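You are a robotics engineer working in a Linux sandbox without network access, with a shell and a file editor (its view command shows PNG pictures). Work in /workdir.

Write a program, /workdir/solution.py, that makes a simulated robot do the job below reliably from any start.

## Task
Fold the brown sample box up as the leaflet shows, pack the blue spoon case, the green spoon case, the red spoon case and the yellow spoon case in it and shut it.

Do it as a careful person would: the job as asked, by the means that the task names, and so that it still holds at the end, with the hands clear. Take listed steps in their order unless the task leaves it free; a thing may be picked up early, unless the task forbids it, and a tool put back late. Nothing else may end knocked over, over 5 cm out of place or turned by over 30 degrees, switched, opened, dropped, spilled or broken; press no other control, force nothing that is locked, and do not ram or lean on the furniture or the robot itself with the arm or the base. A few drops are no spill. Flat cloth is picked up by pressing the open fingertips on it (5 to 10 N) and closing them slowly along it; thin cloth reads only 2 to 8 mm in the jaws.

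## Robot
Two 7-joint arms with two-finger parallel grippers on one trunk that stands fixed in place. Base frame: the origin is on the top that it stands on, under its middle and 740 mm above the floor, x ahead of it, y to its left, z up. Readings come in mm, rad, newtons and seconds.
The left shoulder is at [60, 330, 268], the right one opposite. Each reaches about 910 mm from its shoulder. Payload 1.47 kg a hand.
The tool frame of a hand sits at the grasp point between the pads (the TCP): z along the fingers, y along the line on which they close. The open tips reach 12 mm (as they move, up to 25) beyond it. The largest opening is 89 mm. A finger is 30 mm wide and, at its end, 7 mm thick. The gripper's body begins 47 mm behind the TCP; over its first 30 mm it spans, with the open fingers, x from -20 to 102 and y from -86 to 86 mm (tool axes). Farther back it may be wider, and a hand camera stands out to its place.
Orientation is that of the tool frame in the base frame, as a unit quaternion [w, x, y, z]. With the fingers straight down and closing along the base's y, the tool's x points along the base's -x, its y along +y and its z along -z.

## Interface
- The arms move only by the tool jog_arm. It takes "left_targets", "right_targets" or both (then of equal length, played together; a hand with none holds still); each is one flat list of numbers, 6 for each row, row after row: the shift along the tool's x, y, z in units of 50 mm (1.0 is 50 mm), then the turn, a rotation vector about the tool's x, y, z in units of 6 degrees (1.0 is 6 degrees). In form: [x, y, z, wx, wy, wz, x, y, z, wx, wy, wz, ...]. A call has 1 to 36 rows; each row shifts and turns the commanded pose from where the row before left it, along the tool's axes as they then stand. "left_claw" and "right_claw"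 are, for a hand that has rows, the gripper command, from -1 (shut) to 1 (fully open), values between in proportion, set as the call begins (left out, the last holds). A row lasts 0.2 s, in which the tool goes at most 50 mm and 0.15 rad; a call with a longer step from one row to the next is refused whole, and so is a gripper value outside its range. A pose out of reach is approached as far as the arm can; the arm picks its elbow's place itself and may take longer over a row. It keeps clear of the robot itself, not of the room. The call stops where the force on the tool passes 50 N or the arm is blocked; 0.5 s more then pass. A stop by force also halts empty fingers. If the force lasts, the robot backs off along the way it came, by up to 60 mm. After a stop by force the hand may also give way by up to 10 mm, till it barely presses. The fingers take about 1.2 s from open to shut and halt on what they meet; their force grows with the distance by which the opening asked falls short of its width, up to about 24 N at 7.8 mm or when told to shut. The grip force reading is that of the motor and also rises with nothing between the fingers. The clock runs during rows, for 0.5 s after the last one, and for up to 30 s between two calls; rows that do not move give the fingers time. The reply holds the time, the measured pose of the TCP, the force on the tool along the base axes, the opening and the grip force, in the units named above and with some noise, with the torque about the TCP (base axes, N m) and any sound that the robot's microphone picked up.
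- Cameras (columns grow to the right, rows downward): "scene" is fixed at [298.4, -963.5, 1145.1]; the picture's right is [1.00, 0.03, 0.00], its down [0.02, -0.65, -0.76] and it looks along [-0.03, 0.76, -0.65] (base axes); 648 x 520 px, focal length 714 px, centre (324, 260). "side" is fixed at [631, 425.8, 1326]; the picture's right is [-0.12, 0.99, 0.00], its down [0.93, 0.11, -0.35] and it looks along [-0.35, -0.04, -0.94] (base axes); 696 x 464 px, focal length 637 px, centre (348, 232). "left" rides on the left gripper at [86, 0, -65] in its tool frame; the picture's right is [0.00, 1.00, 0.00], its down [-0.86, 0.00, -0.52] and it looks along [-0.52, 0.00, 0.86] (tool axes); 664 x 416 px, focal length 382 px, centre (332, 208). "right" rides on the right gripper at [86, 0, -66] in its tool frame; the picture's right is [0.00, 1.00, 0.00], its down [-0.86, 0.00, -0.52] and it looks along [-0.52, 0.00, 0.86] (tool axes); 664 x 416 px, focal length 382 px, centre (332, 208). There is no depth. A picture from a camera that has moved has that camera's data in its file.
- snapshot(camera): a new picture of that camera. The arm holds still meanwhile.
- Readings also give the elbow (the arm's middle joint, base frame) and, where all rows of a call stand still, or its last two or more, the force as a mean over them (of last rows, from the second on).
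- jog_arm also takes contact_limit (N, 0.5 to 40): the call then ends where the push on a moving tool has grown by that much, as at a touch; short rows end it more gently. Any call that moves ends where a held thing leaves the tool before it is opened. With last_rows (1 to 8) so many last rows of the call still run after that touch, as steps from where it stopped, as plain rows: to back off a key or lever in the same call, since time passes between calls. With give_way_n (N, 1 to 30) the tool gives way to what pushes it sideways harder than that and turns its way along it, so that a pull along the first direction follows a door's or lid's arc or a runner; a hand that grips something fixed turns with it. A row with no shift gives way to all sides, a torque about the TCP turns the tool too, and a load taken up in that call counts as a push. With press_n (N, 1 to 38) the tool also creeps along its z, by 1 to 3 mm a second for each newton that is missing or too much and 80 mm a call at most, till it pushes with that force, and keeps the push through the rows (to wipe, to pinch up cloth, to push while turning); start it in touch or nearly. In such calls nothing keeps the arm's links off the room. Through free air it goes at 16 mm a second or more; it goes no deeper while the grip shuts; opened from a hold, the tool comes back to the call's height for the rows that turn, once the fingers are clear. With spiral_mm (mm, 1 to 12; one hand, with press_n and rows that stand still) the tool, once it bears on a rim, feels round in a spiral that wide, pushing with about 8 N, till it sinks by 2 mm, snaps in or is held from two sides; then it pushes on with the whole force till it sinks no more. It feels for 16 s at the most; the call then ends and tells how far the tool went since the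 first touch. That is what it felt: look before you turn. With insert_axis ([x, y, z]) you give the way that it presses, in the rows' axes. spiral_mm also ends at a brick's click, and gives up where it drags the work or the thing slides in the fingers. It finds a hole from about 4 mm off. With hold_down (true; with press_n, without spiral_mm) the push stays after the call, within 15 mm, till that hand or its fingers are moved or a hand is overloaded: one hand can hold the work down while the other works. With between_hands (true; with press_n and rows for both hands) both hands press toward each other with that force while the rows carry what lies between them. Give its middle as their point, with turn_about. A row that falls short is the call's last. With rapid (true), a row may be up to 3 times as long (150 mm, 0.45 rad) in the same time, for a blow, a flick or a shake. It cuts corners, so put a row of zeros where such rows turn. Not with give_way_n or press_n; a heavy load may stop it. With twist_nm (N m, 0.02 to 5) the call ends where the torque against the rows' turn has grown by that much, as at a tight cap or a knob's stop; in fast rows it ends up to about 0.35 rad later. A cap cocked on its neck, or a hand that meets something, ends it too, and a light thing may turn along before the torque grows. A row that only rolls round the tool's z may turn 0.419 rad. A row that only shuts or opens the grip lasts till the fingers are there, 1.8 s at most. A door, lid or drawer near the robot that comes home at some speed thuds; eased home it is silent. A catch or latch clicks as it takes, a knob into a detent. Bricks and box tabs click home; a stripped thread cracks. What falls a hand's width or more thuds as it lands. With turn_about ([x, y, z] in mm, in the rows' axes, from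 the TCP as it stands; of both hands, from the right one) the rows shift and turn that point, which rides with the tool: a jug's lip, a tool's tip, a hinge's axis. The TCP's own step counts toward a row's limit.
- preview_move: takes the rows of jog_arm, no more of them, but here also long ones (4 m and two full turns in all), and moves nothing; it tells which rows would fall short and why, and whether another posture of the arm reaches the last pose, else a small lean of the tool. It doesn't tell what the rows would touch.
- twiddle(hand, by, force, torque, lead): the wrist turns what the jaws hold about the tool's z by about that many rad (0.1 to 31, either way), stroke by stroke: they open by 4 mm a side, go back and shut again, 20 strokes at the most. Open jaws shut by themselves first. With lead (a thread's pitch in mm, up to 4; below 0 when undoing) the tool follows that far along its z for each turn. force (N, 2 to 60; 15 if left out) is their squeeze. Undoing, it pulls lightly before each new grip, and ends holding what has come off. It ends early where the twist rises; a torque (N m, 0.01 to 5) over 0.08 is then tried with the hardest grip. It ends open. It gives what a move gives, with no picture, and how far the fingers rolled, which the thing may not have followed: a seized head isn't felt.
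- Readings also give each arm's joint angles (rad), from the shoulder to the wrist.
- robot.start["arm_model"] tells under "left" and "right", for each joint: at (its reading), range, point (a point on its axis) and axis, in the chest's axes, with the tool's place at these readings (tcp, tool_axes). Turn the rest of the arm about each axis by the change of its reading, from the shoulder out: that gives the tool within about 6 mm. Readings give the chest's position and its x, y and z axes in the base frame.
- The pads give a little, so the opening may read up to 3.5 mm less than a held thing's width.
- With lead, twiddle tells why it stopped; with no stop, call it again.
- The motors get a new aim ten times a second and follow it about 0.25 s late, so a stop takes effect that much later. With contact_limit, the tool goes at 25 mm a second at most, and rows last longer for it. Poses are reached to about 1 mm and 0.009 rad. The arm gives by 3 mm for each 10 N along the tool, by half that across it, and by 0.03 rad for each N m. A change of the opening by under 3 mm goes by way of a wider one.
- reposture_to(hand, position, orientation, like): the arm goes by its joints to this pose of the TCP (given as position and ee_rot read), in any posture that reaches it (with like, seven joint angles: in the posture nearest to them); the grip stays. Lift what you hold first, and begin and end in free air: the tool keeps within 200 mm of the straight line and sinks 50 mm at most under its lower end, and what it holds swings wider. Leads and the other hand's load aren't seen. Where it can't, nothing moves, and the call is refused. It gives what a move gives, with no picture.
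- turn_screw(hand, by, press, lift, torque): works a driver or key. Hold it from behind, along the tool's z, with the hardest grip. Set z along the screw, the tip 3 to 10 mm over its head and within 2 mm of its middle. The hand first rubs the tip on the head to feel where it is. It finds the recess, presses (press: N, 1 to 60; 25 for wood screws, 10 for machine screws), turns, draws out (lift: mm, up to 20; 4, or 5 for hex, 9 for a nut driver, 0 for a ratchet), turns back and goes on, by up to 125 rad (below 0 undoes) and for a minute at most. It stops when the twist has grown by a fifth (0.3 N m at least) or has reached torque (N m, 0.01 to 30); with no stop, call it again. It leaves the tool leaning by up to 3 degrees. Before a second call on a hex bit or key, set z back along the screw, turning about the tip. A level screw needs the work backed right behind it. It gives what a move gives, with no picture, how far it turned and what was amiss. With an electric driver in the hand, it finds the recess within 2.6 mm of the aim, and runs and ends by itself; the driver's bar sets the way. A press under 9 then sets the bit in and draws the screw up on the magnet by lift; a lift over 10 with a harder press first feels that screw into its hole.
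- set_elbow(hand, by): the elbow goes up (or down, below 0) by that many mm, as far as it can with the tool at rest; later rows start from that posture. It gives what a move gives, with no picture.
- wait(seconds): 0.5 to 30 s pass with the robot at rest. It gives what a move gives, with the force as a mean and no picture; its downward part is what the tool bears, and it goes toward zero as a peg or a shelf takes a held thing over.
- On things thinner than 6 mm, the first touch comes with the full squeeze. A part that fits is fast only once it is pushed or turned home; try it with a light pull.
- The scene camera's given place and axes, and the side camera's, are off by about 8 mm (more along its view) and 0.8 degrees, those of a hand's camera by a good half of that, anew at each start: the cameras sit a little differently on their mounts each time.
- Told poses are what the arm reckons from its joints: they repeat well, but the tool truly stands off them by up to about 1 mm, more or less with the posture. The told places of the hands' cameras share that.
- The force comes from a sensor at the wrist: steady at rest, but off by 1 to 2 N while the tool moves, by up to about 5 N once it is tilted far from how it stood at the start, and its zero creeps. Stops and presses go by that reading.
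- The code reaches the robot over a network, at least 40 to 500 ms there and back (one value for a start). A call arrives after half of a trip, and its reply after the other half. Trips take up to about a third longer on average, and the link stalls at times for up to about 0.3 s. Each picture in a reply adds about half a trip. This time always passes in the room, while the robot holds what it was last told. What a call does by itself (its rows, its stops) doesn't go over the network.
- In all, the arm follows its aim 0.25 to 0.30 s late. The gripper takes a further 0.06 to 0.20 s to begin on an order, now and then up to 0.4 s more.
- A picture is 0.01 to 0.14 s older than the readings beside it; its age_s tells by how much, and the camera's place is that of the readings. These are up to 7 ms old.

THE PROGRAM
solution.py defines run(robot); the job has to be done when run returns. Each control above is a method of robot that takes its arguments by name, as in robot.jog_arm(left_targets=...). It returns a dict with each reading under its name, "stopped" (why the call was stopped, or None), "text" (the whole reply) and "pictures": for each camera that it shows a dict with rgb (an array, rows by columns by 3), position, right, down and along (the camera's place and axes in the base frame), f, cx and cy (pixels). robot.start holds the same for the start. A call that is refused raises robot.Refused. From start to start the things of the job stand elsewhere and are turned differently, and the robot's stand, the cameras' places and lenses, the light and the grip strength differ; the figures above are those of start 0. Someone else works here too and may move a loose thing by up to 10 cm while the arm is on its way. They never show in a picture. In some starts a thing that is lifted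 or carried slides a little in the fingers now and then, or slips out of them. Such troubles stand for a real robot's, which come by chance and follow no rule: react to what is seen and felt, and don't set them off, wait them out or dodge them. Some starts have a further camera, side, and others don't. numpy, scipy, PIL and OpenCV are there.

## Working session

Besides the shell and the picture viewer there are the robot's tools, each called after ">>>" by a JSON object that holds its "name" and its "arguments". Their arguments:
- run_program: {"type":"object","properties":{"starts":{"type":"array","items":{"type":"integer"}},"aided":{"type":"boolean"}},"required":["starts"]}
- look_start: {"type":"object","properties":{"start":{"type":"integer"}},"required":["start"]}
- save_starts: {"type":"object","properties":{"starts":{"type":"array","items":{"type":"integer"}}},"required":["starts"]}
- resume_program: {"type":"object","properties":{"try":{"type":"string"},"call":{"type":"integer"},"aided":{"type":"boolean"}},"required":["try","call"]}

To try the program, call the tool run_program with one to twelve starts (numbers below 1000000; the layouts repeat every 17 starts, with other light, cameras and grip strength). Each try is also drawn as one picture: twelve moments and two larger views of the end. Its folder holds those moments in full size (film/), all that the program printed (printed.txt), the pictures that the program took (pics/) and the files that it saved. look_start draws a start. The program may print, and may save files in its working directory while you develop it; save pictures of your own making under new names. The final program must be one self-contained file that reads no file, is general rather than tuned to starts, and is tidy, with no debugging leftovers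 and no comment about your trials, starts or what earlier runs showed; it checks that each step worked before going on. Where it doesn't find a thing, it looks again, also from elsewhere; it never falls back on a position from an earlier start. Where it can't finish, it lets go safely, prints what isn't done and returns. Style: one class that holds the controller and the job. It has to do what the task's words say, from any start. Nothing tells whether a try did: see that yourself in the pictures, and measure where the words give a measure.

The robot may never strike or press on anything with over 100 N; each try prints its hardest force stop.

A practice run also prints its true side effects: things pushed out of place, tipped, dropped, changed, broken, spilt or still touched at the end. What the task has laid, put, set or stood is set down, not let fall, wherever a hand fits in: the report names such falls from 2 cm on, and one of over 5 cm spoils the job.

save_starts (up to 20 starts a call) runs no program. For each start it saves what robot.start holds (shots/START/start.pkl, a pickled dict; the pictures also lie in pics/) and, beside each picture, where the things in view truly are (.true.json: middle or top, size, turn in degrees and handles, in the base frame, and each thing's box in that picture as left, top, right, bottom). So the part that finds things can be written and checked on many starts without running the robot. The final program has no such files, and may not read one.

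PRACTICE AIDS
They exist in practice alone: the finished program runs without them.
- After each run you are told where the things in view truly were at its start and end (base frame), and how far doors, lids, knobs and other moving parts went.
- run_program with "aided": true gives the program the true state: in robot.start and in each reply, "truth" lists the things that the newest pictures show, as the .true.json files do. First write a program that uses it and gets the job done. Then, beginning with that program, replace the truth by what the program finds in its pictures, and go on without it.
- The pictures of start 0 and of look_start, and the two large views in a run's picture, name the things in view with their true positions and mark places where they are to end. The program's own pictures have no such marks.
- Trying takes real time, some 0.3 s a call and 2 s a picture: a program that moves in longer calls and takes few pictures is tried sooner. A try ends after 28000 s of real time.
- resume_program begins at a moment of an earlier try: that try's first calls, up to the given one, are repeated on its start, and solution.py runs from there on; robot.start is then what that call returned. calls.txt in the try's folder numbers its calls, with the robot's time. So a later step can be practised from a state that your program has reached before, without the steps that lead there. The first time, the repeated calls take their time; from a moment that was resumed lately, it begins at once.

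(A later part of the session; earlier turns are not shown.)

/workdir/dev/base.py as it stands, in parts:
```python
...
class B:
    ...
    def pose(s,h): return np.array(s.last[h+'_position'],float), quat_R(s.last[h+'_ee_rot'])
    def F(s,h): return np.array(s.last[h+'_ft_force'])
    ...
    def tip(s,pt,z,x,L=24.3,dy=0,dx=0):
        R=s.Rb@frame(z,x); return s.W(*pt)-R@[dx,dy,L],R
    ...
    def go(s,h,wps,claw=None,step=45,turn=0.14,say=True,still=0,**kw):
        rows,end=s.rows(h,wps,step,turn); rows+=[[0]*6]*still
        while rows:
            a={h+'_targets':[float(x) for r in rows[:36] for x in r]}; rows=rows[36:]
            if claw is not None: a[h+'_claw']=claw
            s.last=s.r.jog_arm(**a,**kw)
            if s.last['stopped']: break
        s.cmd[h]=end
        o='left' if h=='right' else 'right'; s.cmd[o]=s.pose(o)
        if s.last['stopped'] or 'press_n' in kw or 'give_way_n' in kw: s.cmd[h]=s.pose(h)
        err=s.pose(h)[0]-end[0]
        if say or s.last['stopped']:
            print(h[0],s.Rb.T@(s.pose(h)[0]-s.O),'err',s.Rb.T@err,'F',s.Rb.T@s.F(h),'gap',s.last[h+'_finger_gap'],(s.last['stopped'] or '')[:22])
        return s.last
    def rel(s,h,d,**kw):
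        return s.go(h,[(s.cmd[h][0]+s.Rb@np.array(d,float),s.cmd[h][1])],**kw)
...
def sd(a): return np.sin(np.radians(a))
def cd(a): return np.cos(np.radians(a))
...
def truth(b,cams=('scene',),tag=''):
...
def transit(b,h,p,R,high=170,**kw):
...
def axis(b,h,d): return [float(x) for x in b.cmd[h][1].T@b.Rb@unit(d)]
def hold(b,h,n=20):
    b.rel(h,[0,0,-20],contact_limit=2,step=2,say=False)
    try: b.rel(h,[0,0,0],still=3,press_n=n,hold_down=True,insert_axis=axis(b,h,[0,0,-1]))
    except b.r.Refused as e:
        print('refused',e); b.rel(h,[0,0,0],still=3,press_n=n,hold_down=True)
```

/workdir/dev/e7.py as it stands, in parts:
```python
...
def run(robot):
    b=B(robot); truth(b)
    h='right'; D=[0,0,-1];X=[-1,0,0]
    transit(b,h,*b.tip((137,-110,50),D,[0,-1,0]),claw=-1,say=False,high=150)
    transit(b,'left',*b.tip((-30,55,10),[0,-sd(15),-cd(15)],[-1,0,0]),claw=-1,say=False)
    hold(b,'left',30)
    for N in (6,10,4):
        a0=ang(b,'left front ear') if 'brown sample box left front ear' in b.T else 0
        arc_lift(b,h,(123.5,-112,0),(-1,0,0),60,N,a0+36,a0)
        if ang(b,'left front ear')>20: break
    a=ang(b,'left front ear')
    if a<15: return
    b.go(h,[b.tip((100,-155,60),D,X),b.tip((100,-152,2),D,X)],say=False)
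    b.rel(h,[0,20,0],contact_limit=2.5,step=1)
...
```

>>> {"name": "run_program", "arguments": {"starts": [10], "aided": true}}

```text
start 10: the program ran to its end; ended at 89 s after 34 calls; force stops 1, the hardest at 64 N; side effects: none; picture: runs/016_start10/film.png
truly, at the start (base frame, mm): brown sample box middle [240.0, 2.0, 2.0], turned 112.0 degrees; blue spoon case middle [291.0, 291.0, 14.0], turned 94.0 degrees; brown sample box inside top [239.0, 2.0, 3.0], turned 112.0 degrees; green spoon case middle [289.0, 389.0, 14.0], turned 89.0 degrees; red spoon case middle [217.0, 289.0, 14.0], turned 87.0 degrees; yellow spoon case middle [215.0, 387.0, 14.0], turned 93.0 degrees; blue t-shirt middle [19.0, 601.0, 22.0], its own corners (two of the hem, then the upper outer ends) [[-140.0, 710.0, 40.0], [130.0, 701.0, 34.0], [176.0, 578.0, 20.0], [-119.0, 555.0, 36.0]], the middle of its top edge [54.0, 476.0, 44.0], 23% lying open; laundry basket middle [15.0, 600.0, 25.0], turned 90.0 degrees; brown sample box inner wall middle [374.0, 55.0, 2.0], turned to -0.0 degrees (shut 90.0, open 0.0); brown sample box wall top middle [349.0, 46.0, 2.0], turned to -0.0 degrees (shut 90.0, open 0.0); brown sample box left front ear middle [369.0, -70.0, 2.0], turned to -0.0 degrees (shut 90.0, open 0.0); brown sample box front wall middle [324.0, 36.0, 2.0], turned to -0.0 degrees (shut 90.0, open 0.0); brown sample box left side middle [283.0, -105.0, 2.0], turned to 0.0 degrees (shut 90.0, open 0.0); brown sample box right front ear middle [284.0, 143.0, 2.0], turned to -0.0 degrees (shut 90.0, open 0.0); steel tray middle [253.0, 339.0, 6.0], turned 91.0 degrees; brown sample box right side middle [198.0, 109.0, 2.0], turned to 0.0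 degrees (shut 90.0, open 0.0)
truly, at the end (base frame, mm): brown sample box middle [186.0, -11.0, 2.0], turned 102.0 degrees; blue spoon case middle [291.0, 291.0, 14.0], turned 94.0 degrees; brown sample box inside top [184.0, -11.0, 3.0], turned 102.0 degrees; green spoon case middle [289.0, 389.0, 14.0], turned 89.0 degrees; red spoon case middle [217.0, 289.0, 14.0], turned 87.0 degrees; yellow spoon case middle [215.0, 387.0, 14.0], turned 93.0 degrees; brown sample box right side middle [163.0, 102.0, 2.0], turned to 0.7 degrees (shut 90.0, open 0.0); brown sample box left front ear middle [300.0, -105.0, 2.0], turned to -0.0 degrees (shut 90.0, open 0.0); brown sample box front wall middle [275.0, 8.0, 2.0], turned to 0.2 degrees (shut 90.0, open 0.0); brown sample box right front ear middle [253.0, 121.0, 2.0], turned to -0.0 degrees (shut 90.0, open 0.0); brown sample box wall top middle [301.0, 13.0, 2.0], turned to -0.0 degrees (shut 90.0, open 0.0); brown sample box back wall middle [98.0, -29.0, 2.0], turned to -0.0 degrees (shut 90.0, open 0.0); brown sample box right back ear middle [75.0, 84.0, 2.0], turned to 0.4 degrees (shut 90.0, open 0.0); brown sample box left side middle [209.0, -124.0, 2.0], turned to 0.1 degrees (shut 90.0, open 0.0); brown sample box inner wall middle [327.0, 18.0, 2.0], turned to -0.0 degrees (shut 90.0, open 0.0); brown sample box lid middle [14.0, -46.0, 2.0], turned to 0.0 degrees (shut 90.0, open 0.0)
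truly, parts that move: brown sample box inner wall turns from 90 (shut) to 0 (open) degrees: -0 at the start, -0 to -0 on the way, -0 at the end; brown sample box wall top turns from 90 (shut) to 0 (open) degrees: -0 at the start, -0 to -0 on the way, -0 at the end; brown sample box left front ear turns from 90 (shut) to 0 (open) degrees: -0 at the start, -0 to -0 on the way, -0 at the end; brown sample box front wall turns from 90 (shut) to 0 (open) degrees: -0 at the start, -0 to 0.2 on the way, 0.2 at the end; brown sample box left side turns from 90 (shut) to 0 (open) degrees: 0 at the start, 0 to 0.1 on the way, 0.1 at the end; brown sample box right front ear turns from 90 (shut) to 0 (open) degrees: -0 at the start, -0 to -0 on the way, -0 at the end; brown sample box right side turns from 90 (shut) to 0 (open) degrees: 0 at the start, 0 to 0.7 on the way, 0.7 at the end; brown sample box left back ear turns from 90 (shut) to 0 (open) degrees: 0 at the start, 0 to 0.1 on the way, 0.1 at the end
  T  [240.0, 2.0, 2.0] 112.0 tilt 0 
l [-29.9  60.8  27.2] err [ 0.1 -0.5 13.7] F [-0.1  0.7  1.2] gap 0.0 stopped in row 5 (left
l [-28.8  57.5  26.7] err [ 1.1 -3.4 -0.5] F [-1.3  2.5  5.2] gap 0.0 stopped in row 3 (left
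r [ 136.3 -111.5   24.1] err [-0.2  0.5  6.8] F [-0.3 -0.2  0.7] gap 0.0 stopped in row 7 (righ
r [ 110.9 -112.2   24.5] err [-0.3 -0.8  0.4] F [ 0.4 -0.1  0.4] gap 0.0 
r [  18.7 -111.5   60. ] err [-80.8   0.7   0.2] F [ 0.1 -0.2  0.5] gap 0.0 
  T held [222.0, -6.0, 2.0] 108.0 tilt 0 RS=1
  T  [222.0, -6.0, 2.0] 108.0 tilt 0 RS=1
r [ 136.3 -113.2   24.3] err [-0.2 -1.2  7. ] F [0.2 0.  0.8] gap 0.0 stopped in row 7 (righ
r [ 111.2 -113.1   24.6] err [-0.1  0.1  0.3] F [ 0.2 -0.1  0.4] gap 0.0 
r [  19.7 -113.4   59.2] err [-80.   -0.3  -0.7] F [0.2 0.  0.4] gap 0.0 
  T held [199.0, -10.0, 2.0] 104.0 tilt 0 RS=1
  T  [199.0, -10.0, 2.0] 104.0 tilt 0 RS=1
r [ 136.4 -110.9   24.4] err [-0.1  1.1  7.1] F [ 0.  -0.3  0.8] gap 0.0 stopped in row 8 (righ
r [ 114.9 -110.9   25.5] err [3.5 0.  1.1] F [-1.2 -0.3  2.4] gap 0.0 stopped in row 23 (rig
r [  54.6 -110.9   59.3] err [-48.8  -0.   -1.5] F [ 0.3 -0.2  0.3] gap 0.0 
  T held [186.0, -11.0, 2.0] 102.0 tilt 0 RS=1
  T  [186.0, -11.0, 2.0] 102.0 tilt 0 RS=1
```

```bash
cd /workdir; head -12 runs/016_start10/calls.txt | cut -c1-300; python - <<'EOF'
import re
s=open('dev/base.py').read()
i=s.index('def hold(')
s=s[:i]+'''def hold(b,h,n=20):
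    b.rel(h,[0,0,-20],contact_limit=2,step=2,say=False)
    for f in list(range(6,n,6))+[n]:
        b.rel(h,[0,0,0],still=2,press_n=f,hold_down=True,insert_axis=axis(b,h,[0,0,-1]))
'''
open('dev/base.py','w').write(s)
EOF
sed -i "s/hold(b,'left',30)/hold(b,'left',22)/" dev/e7.py; cat dev/base.py dev/e7.py > solution.py
```

```text
1 0.1 s snapshot
2 9.3 s jog_arm
3 12.0 s jog_arm
4 21.2 s jog_arm
5 28.6 s jog_arm
6 30.4 s jog_arm
7 31.9 s jog_arm
8 33.0 s jog_arm
9 35.1 s jog_arm
10 41.0 s jog_arm
11 48.4 s jog_arm
12 48.6 s snapshot
```

>>> {"name": "run_program", "arguments": {"starts": [10], "aided": true}}

```text
start 10: the program ran to its end; ended at 84 s after 37 calls; force stops 2, the hardest at 57 N; side effects: sample box is still touched; picture: runs/017_start10/film.png
truly, at the start (base frame, mm): brown sample box middle [240.0, 2.0, 2.0], turned 112.0 degrees; blue spoon case middle [291.0, 291.0, 14.0], turned 94.0 degrees; brown sample box inside top [239.0, 2.0, 3.0], turned 112.0 degrees; green spoon case middle [289.0, 389.0, 14.0], turned 89.0 degrees; red spoon case middle [217.0, 289.0, 14.0], turned 87.0 degrees; yellow spoon case middle [215.0, 387.0, 14.0], turned 93.0 degrees; blue t-shirt middle [19.0, 601.0, 22.0], its own corners (two of the hem, then the upper outer ends) [[-140.0, 710.0, 40.0], [130.0, 701.0, 34.0], [176.0, 578.0, 20.0], [-119.0, 555.0, 36.0]], the middle of its top edge [54.0, 476.0, 44.0], 23% lying open; laundry basket middle [15.0, 600.0, 25.0], turned 90.0 degrees; brown sample box inner wall middle [374.0, 55.0, 2.0], turned to -0.0 degrees (shut 90.0, open 0.0); brown sample box wall top middle [349.0, 46.0, 2.0], turned to -0.0 degrees (shut 90.0, open 0.0); brown sample box left front ear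 middle [369.0, -70.0, 2.0], turned to -0.0 degrees (shut 90.0, open 0.0); brown sample box front wall middle [324.0, 36.0, 2.0], turned to -0.0 degrees (shut 90.0, open 0.0); brown sample box left side middle [283.0, -105.0, 2.0], turned to 0.0 degrees (shut 90.0, open 0.0); brown sample box right front ear middle [284.0, 143.0, 2.0], turned to -0.0 degrees (shut 90.0, open 0.0); steel tray middle [253.0, 339.0, 6.0], turned 91.0 degrees; brown sample box right side middle [198.0, 109.0, 2.0], turned to 0.0 degrees (shut 90.0, open 0.0)
truly, at the end (base frame, mm): brown sample box middle [235.0, -5.0, 2.0], turned 107.0 degrees; blue spoon case middle [291.0, 291.0, 14.0], turned 94.0 degrees; brown sample box inside top [233.0, -5.0, 3.0], turned 107.0 degrees; green spoon case middle [289.0, 389.0, 14.0], turned 89.0 degrees; red spoon case middle [217.0, 289.0, 14.0], turned 87.0 degrees; yellow spoon case middle [215.0, 387.0, 14.0], turned 93.0 degrees; brown sample box right side middle [201.0, 105.0, 2.0], turned to 1.0 degrees (shut 90.0, open 0.0); brown sample box right back ear middle [115.0, 78.0, 2.0], turned to 0.5 degrees (shut 90.0, open 0.0); brown sample box left front ear middle [357.0, -87.0, 2.0], turned to -0.0 degrees (shut 90.0, open 0.0); brown sample box back wall middle [149.0, -32.0, 2.0], turned to 0.0 degrees (shut 90.0, open 0.0); brown sample box left side middle [269.0, -115.0, 2.0], turned to 0.0 degrees (shut 90.0, open 0.0); brown sample box front wall middle [321.0, 22.0, 2.0], turned to -0.0 degrees (shut 90.0, open 0.0); brown sample box right front ear middle [289.0, 132.0, 2.0], turned to -0.0 degrees (shut 90.0, open 0.0); brown sample box wall top middle [347.0, 30.0, 2.0], turned to 1.0 degrees (shut 90.0, open 0.0); brown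 sample box inner wall middle [372.0, 38.0, 2.0], turned to 0.4 degrees (shut 90.0, open 0.0); brown sample box right lid wing middle [34.0, 42.0, 2.0], turned to 0.3 degrees (shut 90.0, open 0.0)
truly, parts that move: brown sample box inner wall turns from 90 (shut) to 0 (open) degrees: -0 at the start, -0 to 0.4 on the way, 0.4 at the end; brown sample box wall top turns from 90 (shut) to 0 (open) degrees: -0 at the start, -0 to 1.1 on the way, 1 at the end; brown sample box left front ear turns from 90 (shut) to 0 (open) degrees: -0 at the start, -0 to 0.2 on the way, -0 at the end; brown sample box front wall turns from 90 (shut) to 0 (open) degrees: -0 at the start, -0 to -0 on the way, -0 at the end; brown sample box left side turns from 90 (shut) to 0 (open) degrees: 0 at the start, 0 to 0.1 on the way, 0 at the end; brown sample box right front ear turns from 90 (shut) to 0 (open) degrees: -0 at the start, -0 to -0 on the way, -0 at the end; brown sample box right side turns from 90 (shut) to 0 (open) degrees: 0 at the start, 0 to 1.1 on the way, 1 at the end; brown sample box left back ear turns from 90 (shut) to 0 (open) degrees: 0 at the start, 0 to 0.1 on the way, 0.1 at the end
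  T  [240.0, 2.0, 2.0] 112.0 tilt 0 
l [-30.2  60.8  27.3] err [-0.2 -0.4 13.8] F [0.4 0.2 0.6] gap 0.0 stopped in row 5 (left
l [-30.2  60.8  27. ] err [-0.  -0.1 -0.3] F [0.7 0.1 2.6] gap 0.0 
l [-30.1  60.9  26.5] err [ 0.2  0.1 -0.5] F [-0.1  1.7  6.8] gap 0.0 
l [-29.8  59.8  26.4] err [ 0.3 -1.1 -0.1] F [-0.8  4.4  9.7] gap 0.0 stopped in row 3 (left
l [-29.1  56.7  26.4] err [ 0.7 -3.1  0. ] F [-1.4  4.9 10.5] gap 0.0 stopped in row 3 (left
r [ 136.6 -111.8   24.2] err [0.1 0.2 6.9] F [-0.2 -0.   0.6] gap 0.0 stopped in row 8 (righ
r [ 129.5 -111.6   24.6] err [18.   0.2  0.4] F [-0.1 -0.2  0.3] gap 0.0 stopped in row 10 (rig
r [  73.8 -111.7   59.6] err [-44.3  -0.1  -0.3] F [-0.2 -0.   0.2] gap 0.0 
  T held [236.0, -4.0, 2.0] 108.0 tilt 0 RS=1 WT=1
  T  [236.0, -4.0, 2.0] 108.0 tilt 0 RS=1 WT=1
r [ 136.5 -112.3   24.4] err [-0.  -0.3  7.1] F [-0.4 -0.1  1.3] gap 0.0 stopped in row 8 (righ
r [ 127.  -112.    26.2] err [15.5  0.2  1.8] F [-0.9 -0.5  4. ] gap 0.0 stopped in row 12 (rig
r [  36.3 -111.4   58.8] err [-79.3   0.7  -2.7] F [ 0.1 -0.3  0.3] gap 0.0 
  T held [236.0, -5.0, 2.0] 108.0 tilt 0 RS=1 WT=1
  T  [236.0, -5.0, 2.0] 108.0 tilt 0 RS=1 WT=1
r [ 136.6 -112.4   24.4] err [ 0.1 -0.4  7.1] F [-0.3 -0.4  0.9] gap 0.0 stopped in row 8 (righ
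r [ 125.8 -112.3   26.2] err [14.2  0.1  1.8] F [ 0.1 -1.2  4. ] gap 0.0 stopped in row 13 (rig
r [  64.9 -112.2   59.6] err [-49.4   0.   -1.9] F [-0.2 -0.3  0.5] gap 0.0 
  T held [235.0, -5.0, 2.0] 107.0 tilt 0 RS=1 WT=1
  T  [235.0, -5.0, 2.0] 107.0 tilt 0 RS=1 WT=1
```

```bash
cd /workdir; cat runs/015_start10/printed.txt | cut -c1-200 | head -20; cat runs/014_start10/printed.txt | cut -c1-200 | head; sed -n 1,14p runs/017_start10/calls.txt
```

```text
  T  [240.0, 2.0, 2.0] 112.0 tilt 0 
l [ 1.  30.  27.5] err [ 1.  -0.  13.7] F [0.1 0.4 0.7] gap 0.0 stopped in row 6 (left
l [ 1.3 28.1 26.1] err [ 0.3 -1.9 -1.4] F [-0.2 15.1 39.6] gap 0.0 
r [  -0.8 -150.6   24.6] err [0.2 0.1 6.8] F [-0.  -0.1  0.3] gap 0.0 stopped in row 7 (righ
r [  -0.7 -145.9   24.6] err [  0.1 -15.3   0. ] F [ 0.2 -1.4 -0.1] gap 0.0 stopped in row 8 (righ
r [  -0.6 -143.6   24.5] err [ 0.   2.2 -0.1] F [  2.8 -19.2   1.5] gap 0.0 
[  -0.6 -122.5   40. ] [0.2 0.5 0.5] [  0.1 -22.3 -52.8] None [-0.  13.1 36. ]
  T held [242.0, 0.0, 1.0] 112.0 tilt 0 
  T  [242.0, 0.0, 1.0] 112.0 tilt 0 
r [  -0.4 -148.3   24.8] err [-0.4 -1.   7.9] F [ 0.3 -0.4  0.5] gap 0.0 stopped in row 7 (righ
r [  -0.2 -141.3   25. ] err [  0.1 -13.    0.2] F [ 0.2 -1.3  0.2] gap 0.0 stopped in row 11 (rig
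r [   0.7 -126.2   26.9] err [ 0.9 15.1  1.9] F [ 0.3 -3.9  6.3] gap 0.0 
[  0.5 -93.9  33.4] [ 0.2 -0.2  0.3] [  0.1 -22.9 -52.5] None [-4.6  3.8 37.7]
  T held [242.0, 0.0, 1.0] 112.0 tilt 0 
  T  [242.0, -1.0, 1.0] 112.0 tilt 0 
r [ 18.2 -98.6  89.1] err [-117.    11.4   56.8] F [-5.6 -4.2  3.4] gap 0.0 stopped in row 12 (lef
r [ 20.  -96.8  88.5] err [ 1.8  1.8 14.4] F [-0.1 -0.4  0.2] gap 0.0 stopped in row 3 (righ
r [ -0.1 -96.5  88.7] err [-0.   0.3  0.2] F [ 0.1 -0.   0.3] gap 0.0 
r [-16.7 -96.6  88.5] err [-16.7   0.3   0. ] F [ 0.4 -0.1  0.5] gap 0.0 
[-108.9  -96.2  100.5] [-0.3 -0.4  0.5] [ 25.8 -17.3 -48.2] None [-0.2  0.3  0.5]
  T  [240.0, 2.0, 2.0] 112.0 tilt 0 
l [ 0.5 29.9 27.2] err [ 0.5 -0.2 13.4] F [0.1 0.4 0.5] gap 0.0 stopped in row 6 (left
l [ 0.8 28.6 26.2] err [ 0.2 -1.3 -1. ] F [-3.  11.3 31.5] gap 0.0 
r [  -1.2 -152.5   24.4] err [0.1 0.1 6.8] F [-0.  -0.1  0.4] gap 0.0 stopped in row 7 (righ
r [  -1.1 -146.3   24.5] err [  0.1 -13.8   0.1] F [-0.  -1.2 -0.2] gap 0.0 stopped in row 9 (righ
r [  -1.1 -145.    24.6] err [0.  1.4 0.1] F [  0.8 -11.6   1.4] gap 0.0 
[  -1.2 -142.1   31.3] [ 3.2 -7.9 -0.8] [  0.2  -8.1 -56.7] None
  T  [241.0, 1.0, 2.0] 112.0 tilt 0 LS=8
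[  -0.7 -130.    37.1] [-0.1  0.  -0.4] [  0.1 -15.  -55.3] None
  T  [242.0, 1.0, 2.0] 112.0 tilt 0 
1 0.1 s snapshot
2 9.3 s jog_arm
3 12.0 s jog_arm
4 21.2 s jog_arm
5 28.5 s jog_arm
6 30.2 s jog_arm
7 31.6 s jog_arm
8 33.0 s jog_arm
9 34.2 s jog_arm
10 35.4 s jog_arm
11 36.6 s jog_arm
12 38.8 s jog_arm
13 41.4 s jog_arm
14 48.6 s jog_arm
```

View /workdir/runs/017_start10/film.png

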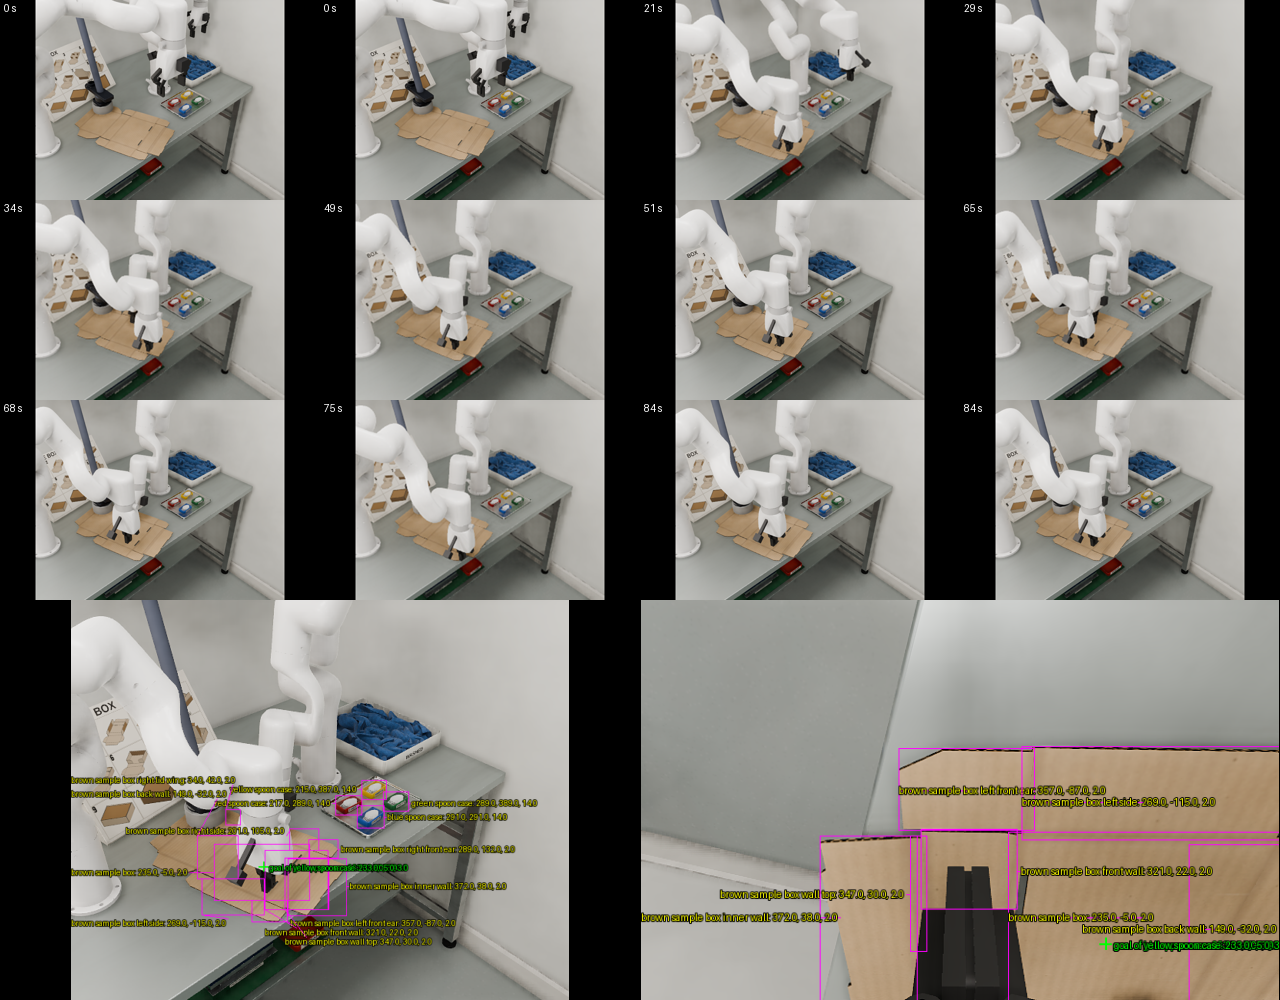

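```bash
cd /workdir; cat > dev/e8.py <<'EOF'
def raw(b,tag,**kw):
    o=b.last=b.r.jog_arm(**kw)
    print(tag,'L',b.Rb.T@(b.pose('left')[0]-b.O),b.Rb.T@b.F('left'),'R',b.Rb.T@(b.pose('right')[0]-b.O),b.Rb.T@b.F('right'),'t',o['time_s'],o['stopped'])
    return o
def run(robot):
    b=B(robot); truth(b)
    h='right'; D=[0,0,-1];X=[-1,0,0]; Z=[0.]*6
    transit(b,h,*b.tip((150,-112,20),D,[0,-1,0]),claw=-1,say=False,high=150)
    transit(b,'left',*b.tip((-30,55,10),[0,-sd(15),-cd(15)],[-1,0,0]),claw=-1,say=False)
    b.rel('left',[0,0,-20],contact_limit=2,step=2,say=False)
    dn=np.array(axis(b,'left',[0,0,-1]))
    for i in range(6):
        o=raw(b,'step',left_targets=list(dn*.5/50)+[0,0,0]+Z*2)
        if o['left_ft_force'][2]>20: break
    raw(b,'both',left_targets=Z*3,right_targets=[0,0,.05,0,0,0]*3)
    raw(b,'both touch',left_targets=Z*12,right_targets=[0,0,.03,0,0,0]*12,contact_limit=2)
    raw(b,'both',left_targets=Z*3,right_targets=Z*3)
    robot.snapshot(camera='right')
    raw(b,'after snap',left_targets=Z*3,right_targets=Z*3)
    raw(b,'right only',right_targets=Z*3)
    raw(b,'both',left_targets=Z*3,right_targets=Z*3)
    raw(b,'up',left_targets=list(-dn*3/50)+[0,0,0]+Z*2)
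    raw(b,'touch',left_targets=(list(dn*1/50)+[0,0,0])*8,contact_limit=2)
    raw(b,'press',left_targets=Z*3,press_n=20,hold_down=True)
    raw(b,'right only',right_targets=Z*3)
    raw(b,'up',left_targets=list(-dn*3/50)+[0,0,0]+Z*2)
    raw(b,'touch',left_targets=(list(dn*1/50)+[0,0,0])*8,contact_limit=2)
    raw(b,'press ax',left_targets=Z*3,press_n=20,hold_down=True,insert_axis=list(dn))
    raw(b,'right only',right_targets=Z*3)
    raw(b,'up',left_targets=list(-dn*3/50)+[0,0,0]+Z*2)
    raw(b,'touch 15',left_targets=(list(dn*.5/50)+[0,0,0])*20,contact_limit=15)
    raw(b,'both',left_targets=Z*3,right_targets=Z*3)
EOF
cat dev/base.py dev/e8.py > solution.py
```

```text
(no output)
```

>>> {"name": "run_program", "arguments": {"starts": [10], "aided": true}}

```text
start 10: the program ran to its end; ended at 66 s after 30 calls; force stops 1, the hardest at 58 N; side effects: sample box is still touched; picture: runs/018_start10/film.png
truly, at the start (base frame, mm): brown sample box middle [240.0, 2.0, 2.0], turned 112.0 degrees; blue spoon case middle [291.0, 291.0, 14.0], turned 94.0 degrees; brown sample box inside top [239.0, 2.0, 3.0], turned 112.0 degrees; green spoon case middle [289.0, 389.0, 14.0], turned 89.0 degrees; red spoon case middle [217.0, 289.0, 14.0], turned 87.0 degrees; yellow spoon case middle [215.0, 387.0, 14.0], turned 93.0 degrees; blue t-shirt middle [19.0, 601.0, 22.0], its own corners (two of the hem, then the upper outer ends) [[-140.0, 710.0, 40.0], [130.0, 701.0, 34.0], [176.0, 578.0, 20.0], [-119.0, 555.0, 36.0]], the middle of its top edge [54.0, 476.0, 44.0], 23% lying open; laundry basket middle [15.0, 600.0, 25.0], turned 90.0 degrees; brown sample box inner wall middle [374.0, 55.0, 2.0], turned to -0.0 degrees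 (shut 90.0, open 0.0); brown sample box wall top middle [349.0, 46.0, 2.0], turned to -0.0 degrees (shut 90.0, open 0.0); brown sample box left front ear middle [369.0, -70.0, 2.0], turned to -0.0 degrees (shut 90.0, open 0.0); brown sample box front wall middle [324.0, 36.0, 2.0], turned to -0.0 degrees (shut 90.0, open 0.0); brown sample box left side middle [283.0, -105.0, 2.0], turned to 0.0 degrees (shut 90.0, open 0.0); brown sample box right front ear middle [284.0, 143.0, 2.0], turned to -0.0 degrees (shut 90.0, open 0.0); steel tray middle [253.0, 339.0, 6.0], turned 91.0 degrees; brown sample box right side middle [198.0, 109.0, 2.0], turned to 0.0 degrees (shut 90.0, open 0.0)
truly, at the end (base frame, mm): brown sample box middle [244.0, -4.0, 2.0], turned 112.0 degrees; blue spoon case middle [291.0, 291.0, 14.0], turned 94.0 degrees; brown sample box inside top [243.0, -4.0, 3.0], turned 112.0 degrees; green spoon case middle [289.0, 389.0, 14.0], turned 89.0 degrees; red spoon case middle [217.0, 289.0, 14.0], turned 87.0 degrees; yellow spoon case middle [215.0, 387.0, 14.0], turned 93.0 degrees; brown sample box left front ear middle [373.0, -76.0, 2.0], turned to -0.0 degrees (shut 90.0, open 0.0); brown sample box right side middle [202.0, 103.0, 2.0], turned to 0.6 degrees (shut 90.0, open 0.0); brown sample box right back ear middle [119.0, 70.0, 2.0], turned to 0.4 degrees (shut 90.0, open 0.0); brown sample box back wall middle [161.0, -37.0, 2.0], turned to 0.1 degrees (shut 90.0, open 0.0); brown sample box inner wall middle [378.0, 49.0, 2.0], turned to -0.0 degrees (shut 90.0, open 0.0); brown sample box wall top middle [353.0, 40.0, 2.0], turned to -0.0 degrees (shut 90.0, open 0.0); brown sample box front wall middle [328.0, 30.0, 2.0],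 turned to 0.1 degrees (shut 90.0, open 0.0); brown sample box right front ear middle [288.0, 137.0, 2.0], turned to -0.0 degrees (shut 90.0, open 0.0); brown sample box left side middle [287.0, -111.0, 2.0], turned to 0.0 degrees (shut 90.0, open 0.0); brown sample box right lid wing middle [40.0, 28.0, 2.0], turned to 0.0 degrees (shut 90.0, open 0.0)
truly, parts that move: brown sample box inner wall turns from 90 (shut) to 0 (open) degrees: -0 at the start, -0 to -0 on the way, -0 at the end; brown sample box wall top turns from 90 (shut) to 0 (open) degrees: -0 at the start, -0 to -0 on the way, -0 at the end; brown sample box left front ear turns from 90 (shut) to 0 (open) degrees: -0 at the start, -0 to -0 on the way, -0 at the end; brown sample box front wall turns from 90 (shut) to 0 (open) degrees: -0 at the start, -0 to 0.1 on the way, 0.1 at the end; brown sample box left side turns from 90 (shut) to 0 (open) degrees: 0 at the start, 0 to 0 on the way, 0 at the end; brown sample box right front ear turns from 90 (shut) to 0 (open) degrees: -0 at the start, -0 to -0 on the way, -0 at the end; brown sample box right side turns from 90 (shut) to 0 (open) degrees: 0 at the start, 0 to 0.6 on the way, 0.6 at the end; brown sample box left back ear turns from 90 (shut) to 0 (open) degrees: 0 at the start, 0 to 0 on the way, 0 at the end
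ne
step L [-29.8  61.1  26.5] [-2.   4.8 12.4] R [ 148.9 -112.9   44.7] [-0.2 -0.1  0.2] t 37.1 None
step L [-29.7  61.   26.5] [-1.8  4.5 12.3] R [ 148.9 -112.9   44.7] [-0.1  0.   0.2] t 38.5 None
both L [-29.7  61.   26.4] [-1.5  5.4 14.3] R [ 149.1 -112.5   37.6] [ 0.  -0.2  0.3] t 39.8 None
both touch L [-29.7  60.8  26.5] [-1.5  4.8 13.5] R [ 149.2 -112.7   19.1] [-0.1  0.1  0.3] t 42.9 None
both L [-29.6  60.7  26.5] [-1.4  4.6 13.1] R [ 149.3 -112.6   19.4] [0.1 0.2 0.3] t 44.2 None
after snap L [-29.6  60.7  26.5] [-1.5  4.6 12.8] R [ 149.2 -112.7   19.4] [ 0.1 -0.   0.2] t 45.7 None
right only L [-29.6  60.6  26.5] [-1.3  4.3 12.5] R [ 149.2 -112.7   19.4] [0.  0.  0.3] t 47.0 None
both L [-29.6  60.6  26.5] [-1.2  4.2 12.4] R [ 149.2 -112.7   19.4] [0.  0.1 0.3] t 48.3 None
up L [-30.   61.6  27.3] [0.1 0.4 0.9] R [ 149.2 -112.7   19.3] [0.1 0.1 0.3] t 49.7 None
touch L [-30.   61.6  27.2] [-0.1  0.5  1.4] R [ 149.2 -112.7   19.3] [ 0.1 -0.   0.1] t 50.9 stopped in row 3 (left hand): the force on the tool changed by as much as was asked; the commanded pose now lies on the row's line, as far along as the tool got
press L [-29.4  58.9  26.1] [-2.5  8.9 22.5] R [ 149.2 -112.7   19.4] [ 0.1 -0.   0.3] t 52.2 None
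right only L [-29.7  59.6  25.8] [-2.7 12.6 31.6] R [ 149.2 -112.6   19.4] [-0.1  0.   0.3] t 54.0 None
up L [-29.8  61.3  28.8] [-0.   0.4 -0.7] R [ 149.2 -112.6   19.3] [-0.  -0.1  0.4] t 55.3 None
touch L [-29.8  61.   27.2] [-0.3  0.9  0.7] R [ 149.2 -112.7   19.3] [0.  0.  0.3] t 56.7 stopped in row 4 (left hand): the force on the tool changed by as much as was asked; the commanded pose now lies on the row's line, as far along as the tool got
press ax L [-29.1  57.6  26.6] [-0.9  2.3  4.6] R [ 149.2 -112.8   19.3] [ 0.1 -0.1  0.3] t 58.2 stopped in row 3 (left hand): the force on the tool passed its limit at 58 N (the readings are from after the stop); the commanded pose is now the measured one
right only L [-29.4  58.6  27.4] [ 0.1  0.5 -0.2] R [ 149.2 -112.7   19.3] [-0.  -0.1  0.4] t 59.5 None
up L [-29.2  58.5  30.7] [-0.2  0.4 -0.7] R [ 149.2 -112.7   19.3] [ 0.1 -0.1  0.5] t 60.8 None
touch 15 L [-29.1  57.4  26.7] [0.6 1.6 4.2] R [ 149.2 -112.7   19.3] [ 0.2 -0.1  0.4] t 64.4 stopped in row 15 (left hand): the force on the tool changed by as much as was asked; the commanded pose now lies on the row's line, as far along as the tool got
both L [-29.2  57.4  26.7] [0.7 1.4 4.2] R [ 149.2 -112.7   19.3] [-0.  -0.1  0.4] t 65.8 None
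```

```bash
cd /workdir; head -9 runs/018_start10/printed.txt | cut -c1-220
```

```text
  T  [240.0, 2.0, 2.0] 112.0 tilt 0 
l [-29.8  61.   27.2] err [ 0.2 -0.3 13.7] F [0.2 0.2 1.2] gap 0.0 stopped in row 5 (left
step L [-29.8  61.   27.3] [ 0.3 -0.3  1. ] R [ 148.9 -112.9   44.6] [-0.2 -0.   0.1] t 31.9 None
step L [-29.8  61.   26.9] [-0.6  0.9  4.1] R [ 148.9 -112.9   44.6] [-0.2 -0.1  0.1] t 33.3 None
step L [-29.8  61.   26.7] [-0.6  1.8  5.9] R [ 148.9 -112.9   44.6] [-0.2 -0.   0.2] t 34.5 None
step L [-29.8  61.   26.7] [-0.4  2.1  5.8] R [ 148.9 -112.9   44.6] [-0.1  0.   0.4] t 35.9 None
step L [-29.8  61.1  26.5] [-2.   4.8 12.4] R [ 148.9 -112.9   44.7] [-0.2 -0.1  0.2] t 37.1 None
step L [-29.7  61.   26.5] [-1.8  4.5 12.3] R [ 148.9 -112.9   44.7] [-0.1  0.   0.2] t 38.5 None
both L [-29.7  61.   26.4] [-1.5  5.4 14.3] R [ 149.1 -112.5   37.6] [ 0.  -0.2  0.3] t 39.8 None
```

```bash
cd /workdir; python - <<'EOF'
s=open('dev/base.py').read()
s=s.replace("""            if claw is not None: a[h+'_claw']=claw
""","""            if claw is not None: a[h+'_claw']=claw
            o='left' if h=='right' else 'right'
            if getattr(s,'holder',None)==o: a[o+'_targets']=[0.]*len(a[h+'_targets'])
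""")
s=s.replace("""o='left' if h=='right' else 'right'; s.cmd[o]=s.pose(o)""","""o='left' if h=='right' else 'right'
        if getattr(s,'holder',None)!=o: s.cmd[o]=s.pose(o)""")
s=s.replace("""(s.last['stopped'] or '')[:22])""","""'H%.0f'%s.F(o)[2],(s.last['stopped'] or '')[:14])""")
i=s.index('def hold(')
s=s[:i]+'''def hold(b,h,n=20):
    b.rel(h,[0,0,-20],contact_limit=2,step=2,say=False); b.holder=h; rehold(b,h,n)
def rehold(b,h,n=20):
    for i in range(4):
        f=b.F(h)[2]
        if f>n-4: break
        b.rel(h,[0,0,-(n-f)/5],step=1.5,still=1,say=False)
    print('hold',b.F(h))
def ang(b,n): return b.T.get('brown sample box '+n,{'now':0})['now']
'''
open('dev/base.py','w').write(s)
EOF
cat > dev/e9.py <<'EOF'
def arc_lift(b,h,edge,n,Lv,N,deg,a0=0):
    n=np.array(n,float); z=np.array([0,0,-1.])
    x=np.cross(n,[0,0,-1])
    if x[0]+x[1]*.5>0: x=-x
    pt=np.array(edge,float)-n*13+[0,0,8]
    b.go(h,[b.tip(pt+[0,0,30],z,x),b.tip(pt,z,x)],say=False)
    b.rel(h,[0,0,-15],contact_limit=2,step=1.5,say=False)
    b.rel(h,n*25,contact_limit=2.5,step=1)
    rehold(b,'left')
    def push(): return -b.F(h)@b.Rb@n
    for i in range(3):
        if push()>N-1.5: break
        b.rel(h,n*(N-push())/4,still=1)
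    a=a0
    for da in (6,8,10,12):
        p,R=b.cmd[h]; p=p+b.Rb@n*np.clip((N-push())/5,-1,1)
        wps=[(p+b.Rb@(n*Lv*(cd(a)-cd(t))+[0,0,Lv*(sd(t)-sd(a))]),R) for t in np.linspace(a,a+da,5)[1:]]
        b.go(h,wps); a+=da
        if push()<1: break
    truth(b,('right',),'held')
    b.rel(h,-n*25,say=False); b.rel(h,[0,0,30],say=False); return truth(b,('right',))
def run(robot):
    b=B(robot); truth(b)
    h='right'; D=[0,0,-1];X=[-1,0,0]
    transit(b,h,*b.tip((137,-110,50),D,[0,-1,0]),claw=-1,say=False,high=150)
    transit(b,'left',*b.tip((-10,40,10),[0,-sd(15),-cd(15)],[-1,0,0]),claw=-1,say=False)
    hold(b,'left',24)
    for N in (6,9,4):
        a0=ang(b,'left front ear')
        arc_lift(b,h,(123.5,-105,0),(-1,0,0),60,N,a0+36,a0)
        if ang(b,'left front ear')>20: break
    a=ang(b,'left front ear')
    if a<15: return
    b.go(h,[b.tip((100,-155,60),D,X),b.tip((100,-152,2),D,X)],say=False)
    b.rel(h,[0,20,0],contact_limit=2.5,step=1)
    p,R=b.pose(h); r=np.array([45.5,40*sd(a)])
    for t0,t1 in ((0,15),(15,30),(30,45)):
        wps=[]
        for t in np.linspace(t0,t1,6)[1:]:
            q=np.array([r[0]*cd(t)-r[1]*sd(t),r[0]*sd(t)+r[1]*cd(t)])-r
            wps.append((p+b.Rb@[0,-q[0]+2,q[1]],R))
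        b.go(h,wps); truth(b,('right',),'held')
    b.rel(h,[0,-40,0],say=False); truth(b,('right','scene'),'free')
    b.go(h,[b.tip((20,-160,25),D,X)],say=False)
    for a in (60,75,90,105,120):
        zt=25
        v=-91.5-8-(47*cd(a) if a<90 else 0)+(zt*np.tan(np.radians(a-90)) if a>90 else 0)
        b.go(h,[b.tip((20,v,zt),D,X)],step=5,still=2); truth(b,('right',),'held')
        b.rel(h,[0,-35,0],step=8,say=False); truth(b,('right',),'free')
        if ang(b,'left side')>90: break
    robot.wait(seconds=20); truth(b,('right',),'20s')
EOF
cat dev/base.py dev/e9.py > solution.py
```

```text
(no output)
```

>>> {"name": "run_program", "arguments": {"starts": [10], "aided": true}}

```text
start 10: the program ran to its end; ended at 133 s after 72 calls; force stops 0; side effects: sample box is still touched; picture: runs/019_start10/film.png
truly, at the start (base frame, mm): brown sample box middle [240.0, 2.0, 2.0], turned 112.0 degrees; blue spoon case middle [291.0, 291.0, 14.0], turned 94.0 degrees; brown sample box inside top [239.0, 2.0, 3.0], turned 112.0 degrees; green spoon case middle [289.0, 389.0, 14.0], turned 89.0 degrees; red spoon case middle [217.0, 289.0, 14.0], turned 87.0 degrees; yellow spoon case middle [215.0, 387.0, 14.0], turned 93.0 degrees; blue t-shirt middle [19.0, 601.0, 22.0], its own corners (two of the hem, then the upper outer ends) [[-140.0, 710.0, 40.0], [130.0, 701.0, 34.0], [176.0, 578.0, 20.0], [-119.0, 555.0, 36.0]], the middle of its top edge [54.0, 476.0, 44.0], 23% lying open; laundry basket middle [15.0, 600.0, 25.0], turned 90.0 degrees; brown sample box inner wall middle [374.0, 55.0, 2.0], turned to -0.0 degrees (shut 90.0, open 0.0); brown sample box wall top middle [349.0, 46.0, 2.0], turned to -0.0 degrees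 (shut 90.0, open 0.0); brown sample box left front ear middle [369.0, -70.0, 2.0], turned to -0.0 degrees (shut 90.0, open 0.0); brown sample box front wall middle [324.0, 36.0, 2.0], turned to -0.0 degrees (shut 90.0, open 0.0); brown sample box left side middle [283.0, -105.0, 2.0], turned to 0.0 degrees (shut 90.0, open 0.0); brown sample box right front ear middle [284.0, 143.0, 2.0], turned to -0.0 degrees (shut 90.0, open 0.0); steel tray middle [253.0, 339.0, 6.0], turned 91.0 degrees; brown sample box right side middle [198.0, 109.0, 2.0], turned to 0.0 degrees (shut 90.0, open 0.0)
truly, at the end (base frame, mm): brown sample box middle [241.0, 3.0, 2.0], turned 113.0 degrees; blue spoon case middle [291.0, 291.0, 14.0], turned 94.0 degrees; brown sample box inside top [240.0, 2.0, 3.0], turned 113.0 degrees; green spoon case middle [289.0, 389.0, 14.0], turned 89.0 degrees; red spoon case middle [217.0, 289.0, 14.0], turned 87.0 degrees; yellow spoon case middle [215.0, 387.0, 14.0], turned 93.0 degrees; brown sample box left side middle [286.0, -103.0, 5.0], turned to 9.6 degrees (shut 90.0, open 0.0); brown sample box left front ear middle [367.0, -65.0, 19.0], turned to 27.6 degrees (shut 90.0, open 0.0); brown sample box right side middle [196.0, 109.0, 2.0], turned to 0.1 degrees (shut 90.0, open 0.0); brown sample box back wall middle [158.0, -33.0, 2.0], turned to 0.0 degrees (shut 90.0, open 0.0); brown sample box right back ear middle [113.0, 73.0, 2.0], turned to 0.1 degrees (shut 90.0, open 0.0); brown sample box front wall middle [324.0, 38.0, 2.0], turned to 0.1 degrees (shut 90.0, open 0.0); brown sample box left back ear middle [204.0, -138.0, 5.0], turned to 0.1 degrees (shut 90.0, open 0.0); brown sample box right front ear middle [281.0,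 145.0, 2.0], turned to -0.0 degrees (shut 90.0, open 0.0); brown sample box wall top middle [349.0, 49.0, 2.0], turned to -0.0 degrees (shut 90.0, open 0.0); brown sample box inner wall middle [373.0, 59.0, 2.0], turned to -0.0 degrees (shut 90.0, open 0.0)
truly, parts that move: brown sample box inner wall turns from 90 (shut) to 0 (open) degrees: -0 at the start, -0 to -0 on the way, -0 at the end; brown sample box wall top turns from 90 (shut) to 0 (open) degrees: -0 at the start, -0 to -0 on the way, -0 at the end; brown sample box left front ear turns from 90 (shut) to 0 (open) degrees: -0 at the start, -0 to 59.1 on the way, 27.6 at the end; brown sample box front wall turns from 90 (shut) to 0 (open) degrees: -0 at the start, -0 to 5.1 on the way, 0.1 at the end; brown sample box left side turns from 90 (shut) to 0 (open) degrees: 0 at the start, 0 to 26.4 on the way, 9.6 at the end; brown sample box right front ear turns from 90 (shut) to 0 (open) degrees: -0 at the start, -0 to -0 on the way, -0 at the end; brown sample box right side turns from 90 (shut) to 0 (open) degrees: 0 at the start, 0 to 0.1 on the way, 0.1 at the end; brown sample box left back ear turns from 90 (shut) to 0 (open) degrees: 0 at the start, 0 to 0.1 on the way, 0.1 at the end
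 -104.8   61.4] err [1.9 0.4 1.7] F [ 3.6 -0.6  2.1] gap 0.0 H16 
  T held [240.0, 1.0, 2.0] 111.0 tilt 0 LFE=38 LS=1
  T  [240.0, 1.0, 2.0] 111.0 tilt 0 LFE=14 LS=1
r [ 137.3 -104.6   24.4] err [0.8 0.4 7.1] F [ 0.2 -0.1  0.6] gap 0.0 H4 stopped in row
r [ 134.7 -104.2   24.4] err [22.4  0.4  0. ] F [ 0.2 -0.2  0.4] gap 0.0 H2 stopped in row
hold [-3.8  4.4 17.3]
r [ 133.9 -104.5   25.6] err [ 1.  -0.4  1.1] F [ 2.7 -0.7  1. ] gap 0.0 H18 
r [ 133.8 -104.6   25.8] err [ 2.4 -0.4  1.3] F [ 3.3 -0.4  0.9] gap 0.0 H17 
r [ 133.6 -104.9   25.8] err [ 3.6 -0.8  1.3] F [ 4.9 -1.5  1.5] gap 0.0 H17 
r [ 131.  -105.7   32.4] err [ 3.7 -1.5  1.9] F [ 5.1 -1.5  1.9] gap 0.0 H16 
r [ 127.  -105.6   40.3] err [ 3.9 -1.5  2.1] F [ 5.5 -2.1  2.9] gap 0.0 H16 
r [ 117.8 -104.5   47.6] err [ 1.  -0.3  0.6] F [ 2.8 -0.4  1.9] gap 0.0 H16 
r [ 106.7 -104.8   56. ] err [-0.3 -0.7 -0. ] F [ 0.9 -0.5  0.7] gap 0.0 H16 
  T held [239.0, 0.0, 2.0] 111.0 tilt 0 LFE=59
  T  [239.0, 0.0, 2.0] 111.0 tilt 0 LFE=27
r [ 100.  -150.1   26.7] err [  0.  -18.1   0.4] F [-0.  -0.3  0.5] gap 0.0 H4 stopped in row
r [ 100.1 -144.6   38. ] err [ 0.1 -2.7  0.1] F [ 0.7 -3.9 -0.1] gap 0.0 H7 
  T held [240.0, 2.0, 2.0] 112.0 tilt 0 LFE=37 LS=8
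r [  95.9 -139.7   47.5] err [ 0.1 -3.5  0.5] F [ 0.9 -6.1  1.2] gap 0.0 H9 
  T held [241.0, 3.0, 2.0] 113.0 tilt 0 LFE=45 LS=17
r [  92.2 -130.3   53.9] err [ 0.5 -2.9  0.3] F [ 0.9 -4.4  2.4] gap 0.0 H9 
  T held [241.0, 4.0, 2.0] 113.0 tilt 0 LFE=58 LS=26
  T free [241.0, 4.0, 2.0] 113.0 tilt 0 LFE=28 LS=10
r [  20.1 -123.5   48.7] err [ 0.1 -0.5 -0.6] F [ 0.2 -0.3  0.3] gap 0.0 H7 
  T held [241.0, 3.0, 2.0] 113.0 tilt 0 LS=10 LFE=28
  T free [241.0, 3.0, 2.0] 113.0 tilt 0 LS=10 LFE=28
r [  20.7 -112.5   49. ] err [ 0.7 -0.9 -0.3] F [ 0.2 -0.3  0.1] gap 0.0 H6 
  T held [241.0, 3.0, 2.0] 113.0 tilt 0 LS=10 LFE=28
  T free [241.0, 3.0, 2.0] 113.0 tilt 0 LS=10 LFE=28
r [  20.2 -100.5   48.8] err [ 0.2 -1.  -0.5] F [ 0.2 -0.3  0.1] gap 0.0 H6 
  T held [241.0, 3.0, 2.0] 113.0 tilt 0 LS=10 LFE=28
  T free [241.0, 3.0, 2.0] 113.0 tilt 0 LS=10 LFE=28
r [ 20.5 -94.4  48.5] err [ 0.5 -1.6 -0.8] F [-0.2 -0.6  0.4] gap 0.0 H6 
  T held [241.0, 3.0, 2.0] 113.0 tilt 0 LS=10 LFE=28
  T free [241.0, 3.0, 2.0] 113.0 tilt 0 LS=10 LFE=28
r [ 20.  -86.9  49. ] err [ 0.  -1.9 -0.3] F [ 0.2 -0.4  0.3] gap 0.0 H5 
  T held [241.0, 3.0, 2.0] 113.0 tilt 0 LS=10 LFE=28
  T free [241.0, 3.0, 2.0] 113.0 tilt 0 LS=10 LFE=28
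  T 20s [241.0, 3.0, 2.0] 113.0 tilt 0 LS=10 LFE=28
```

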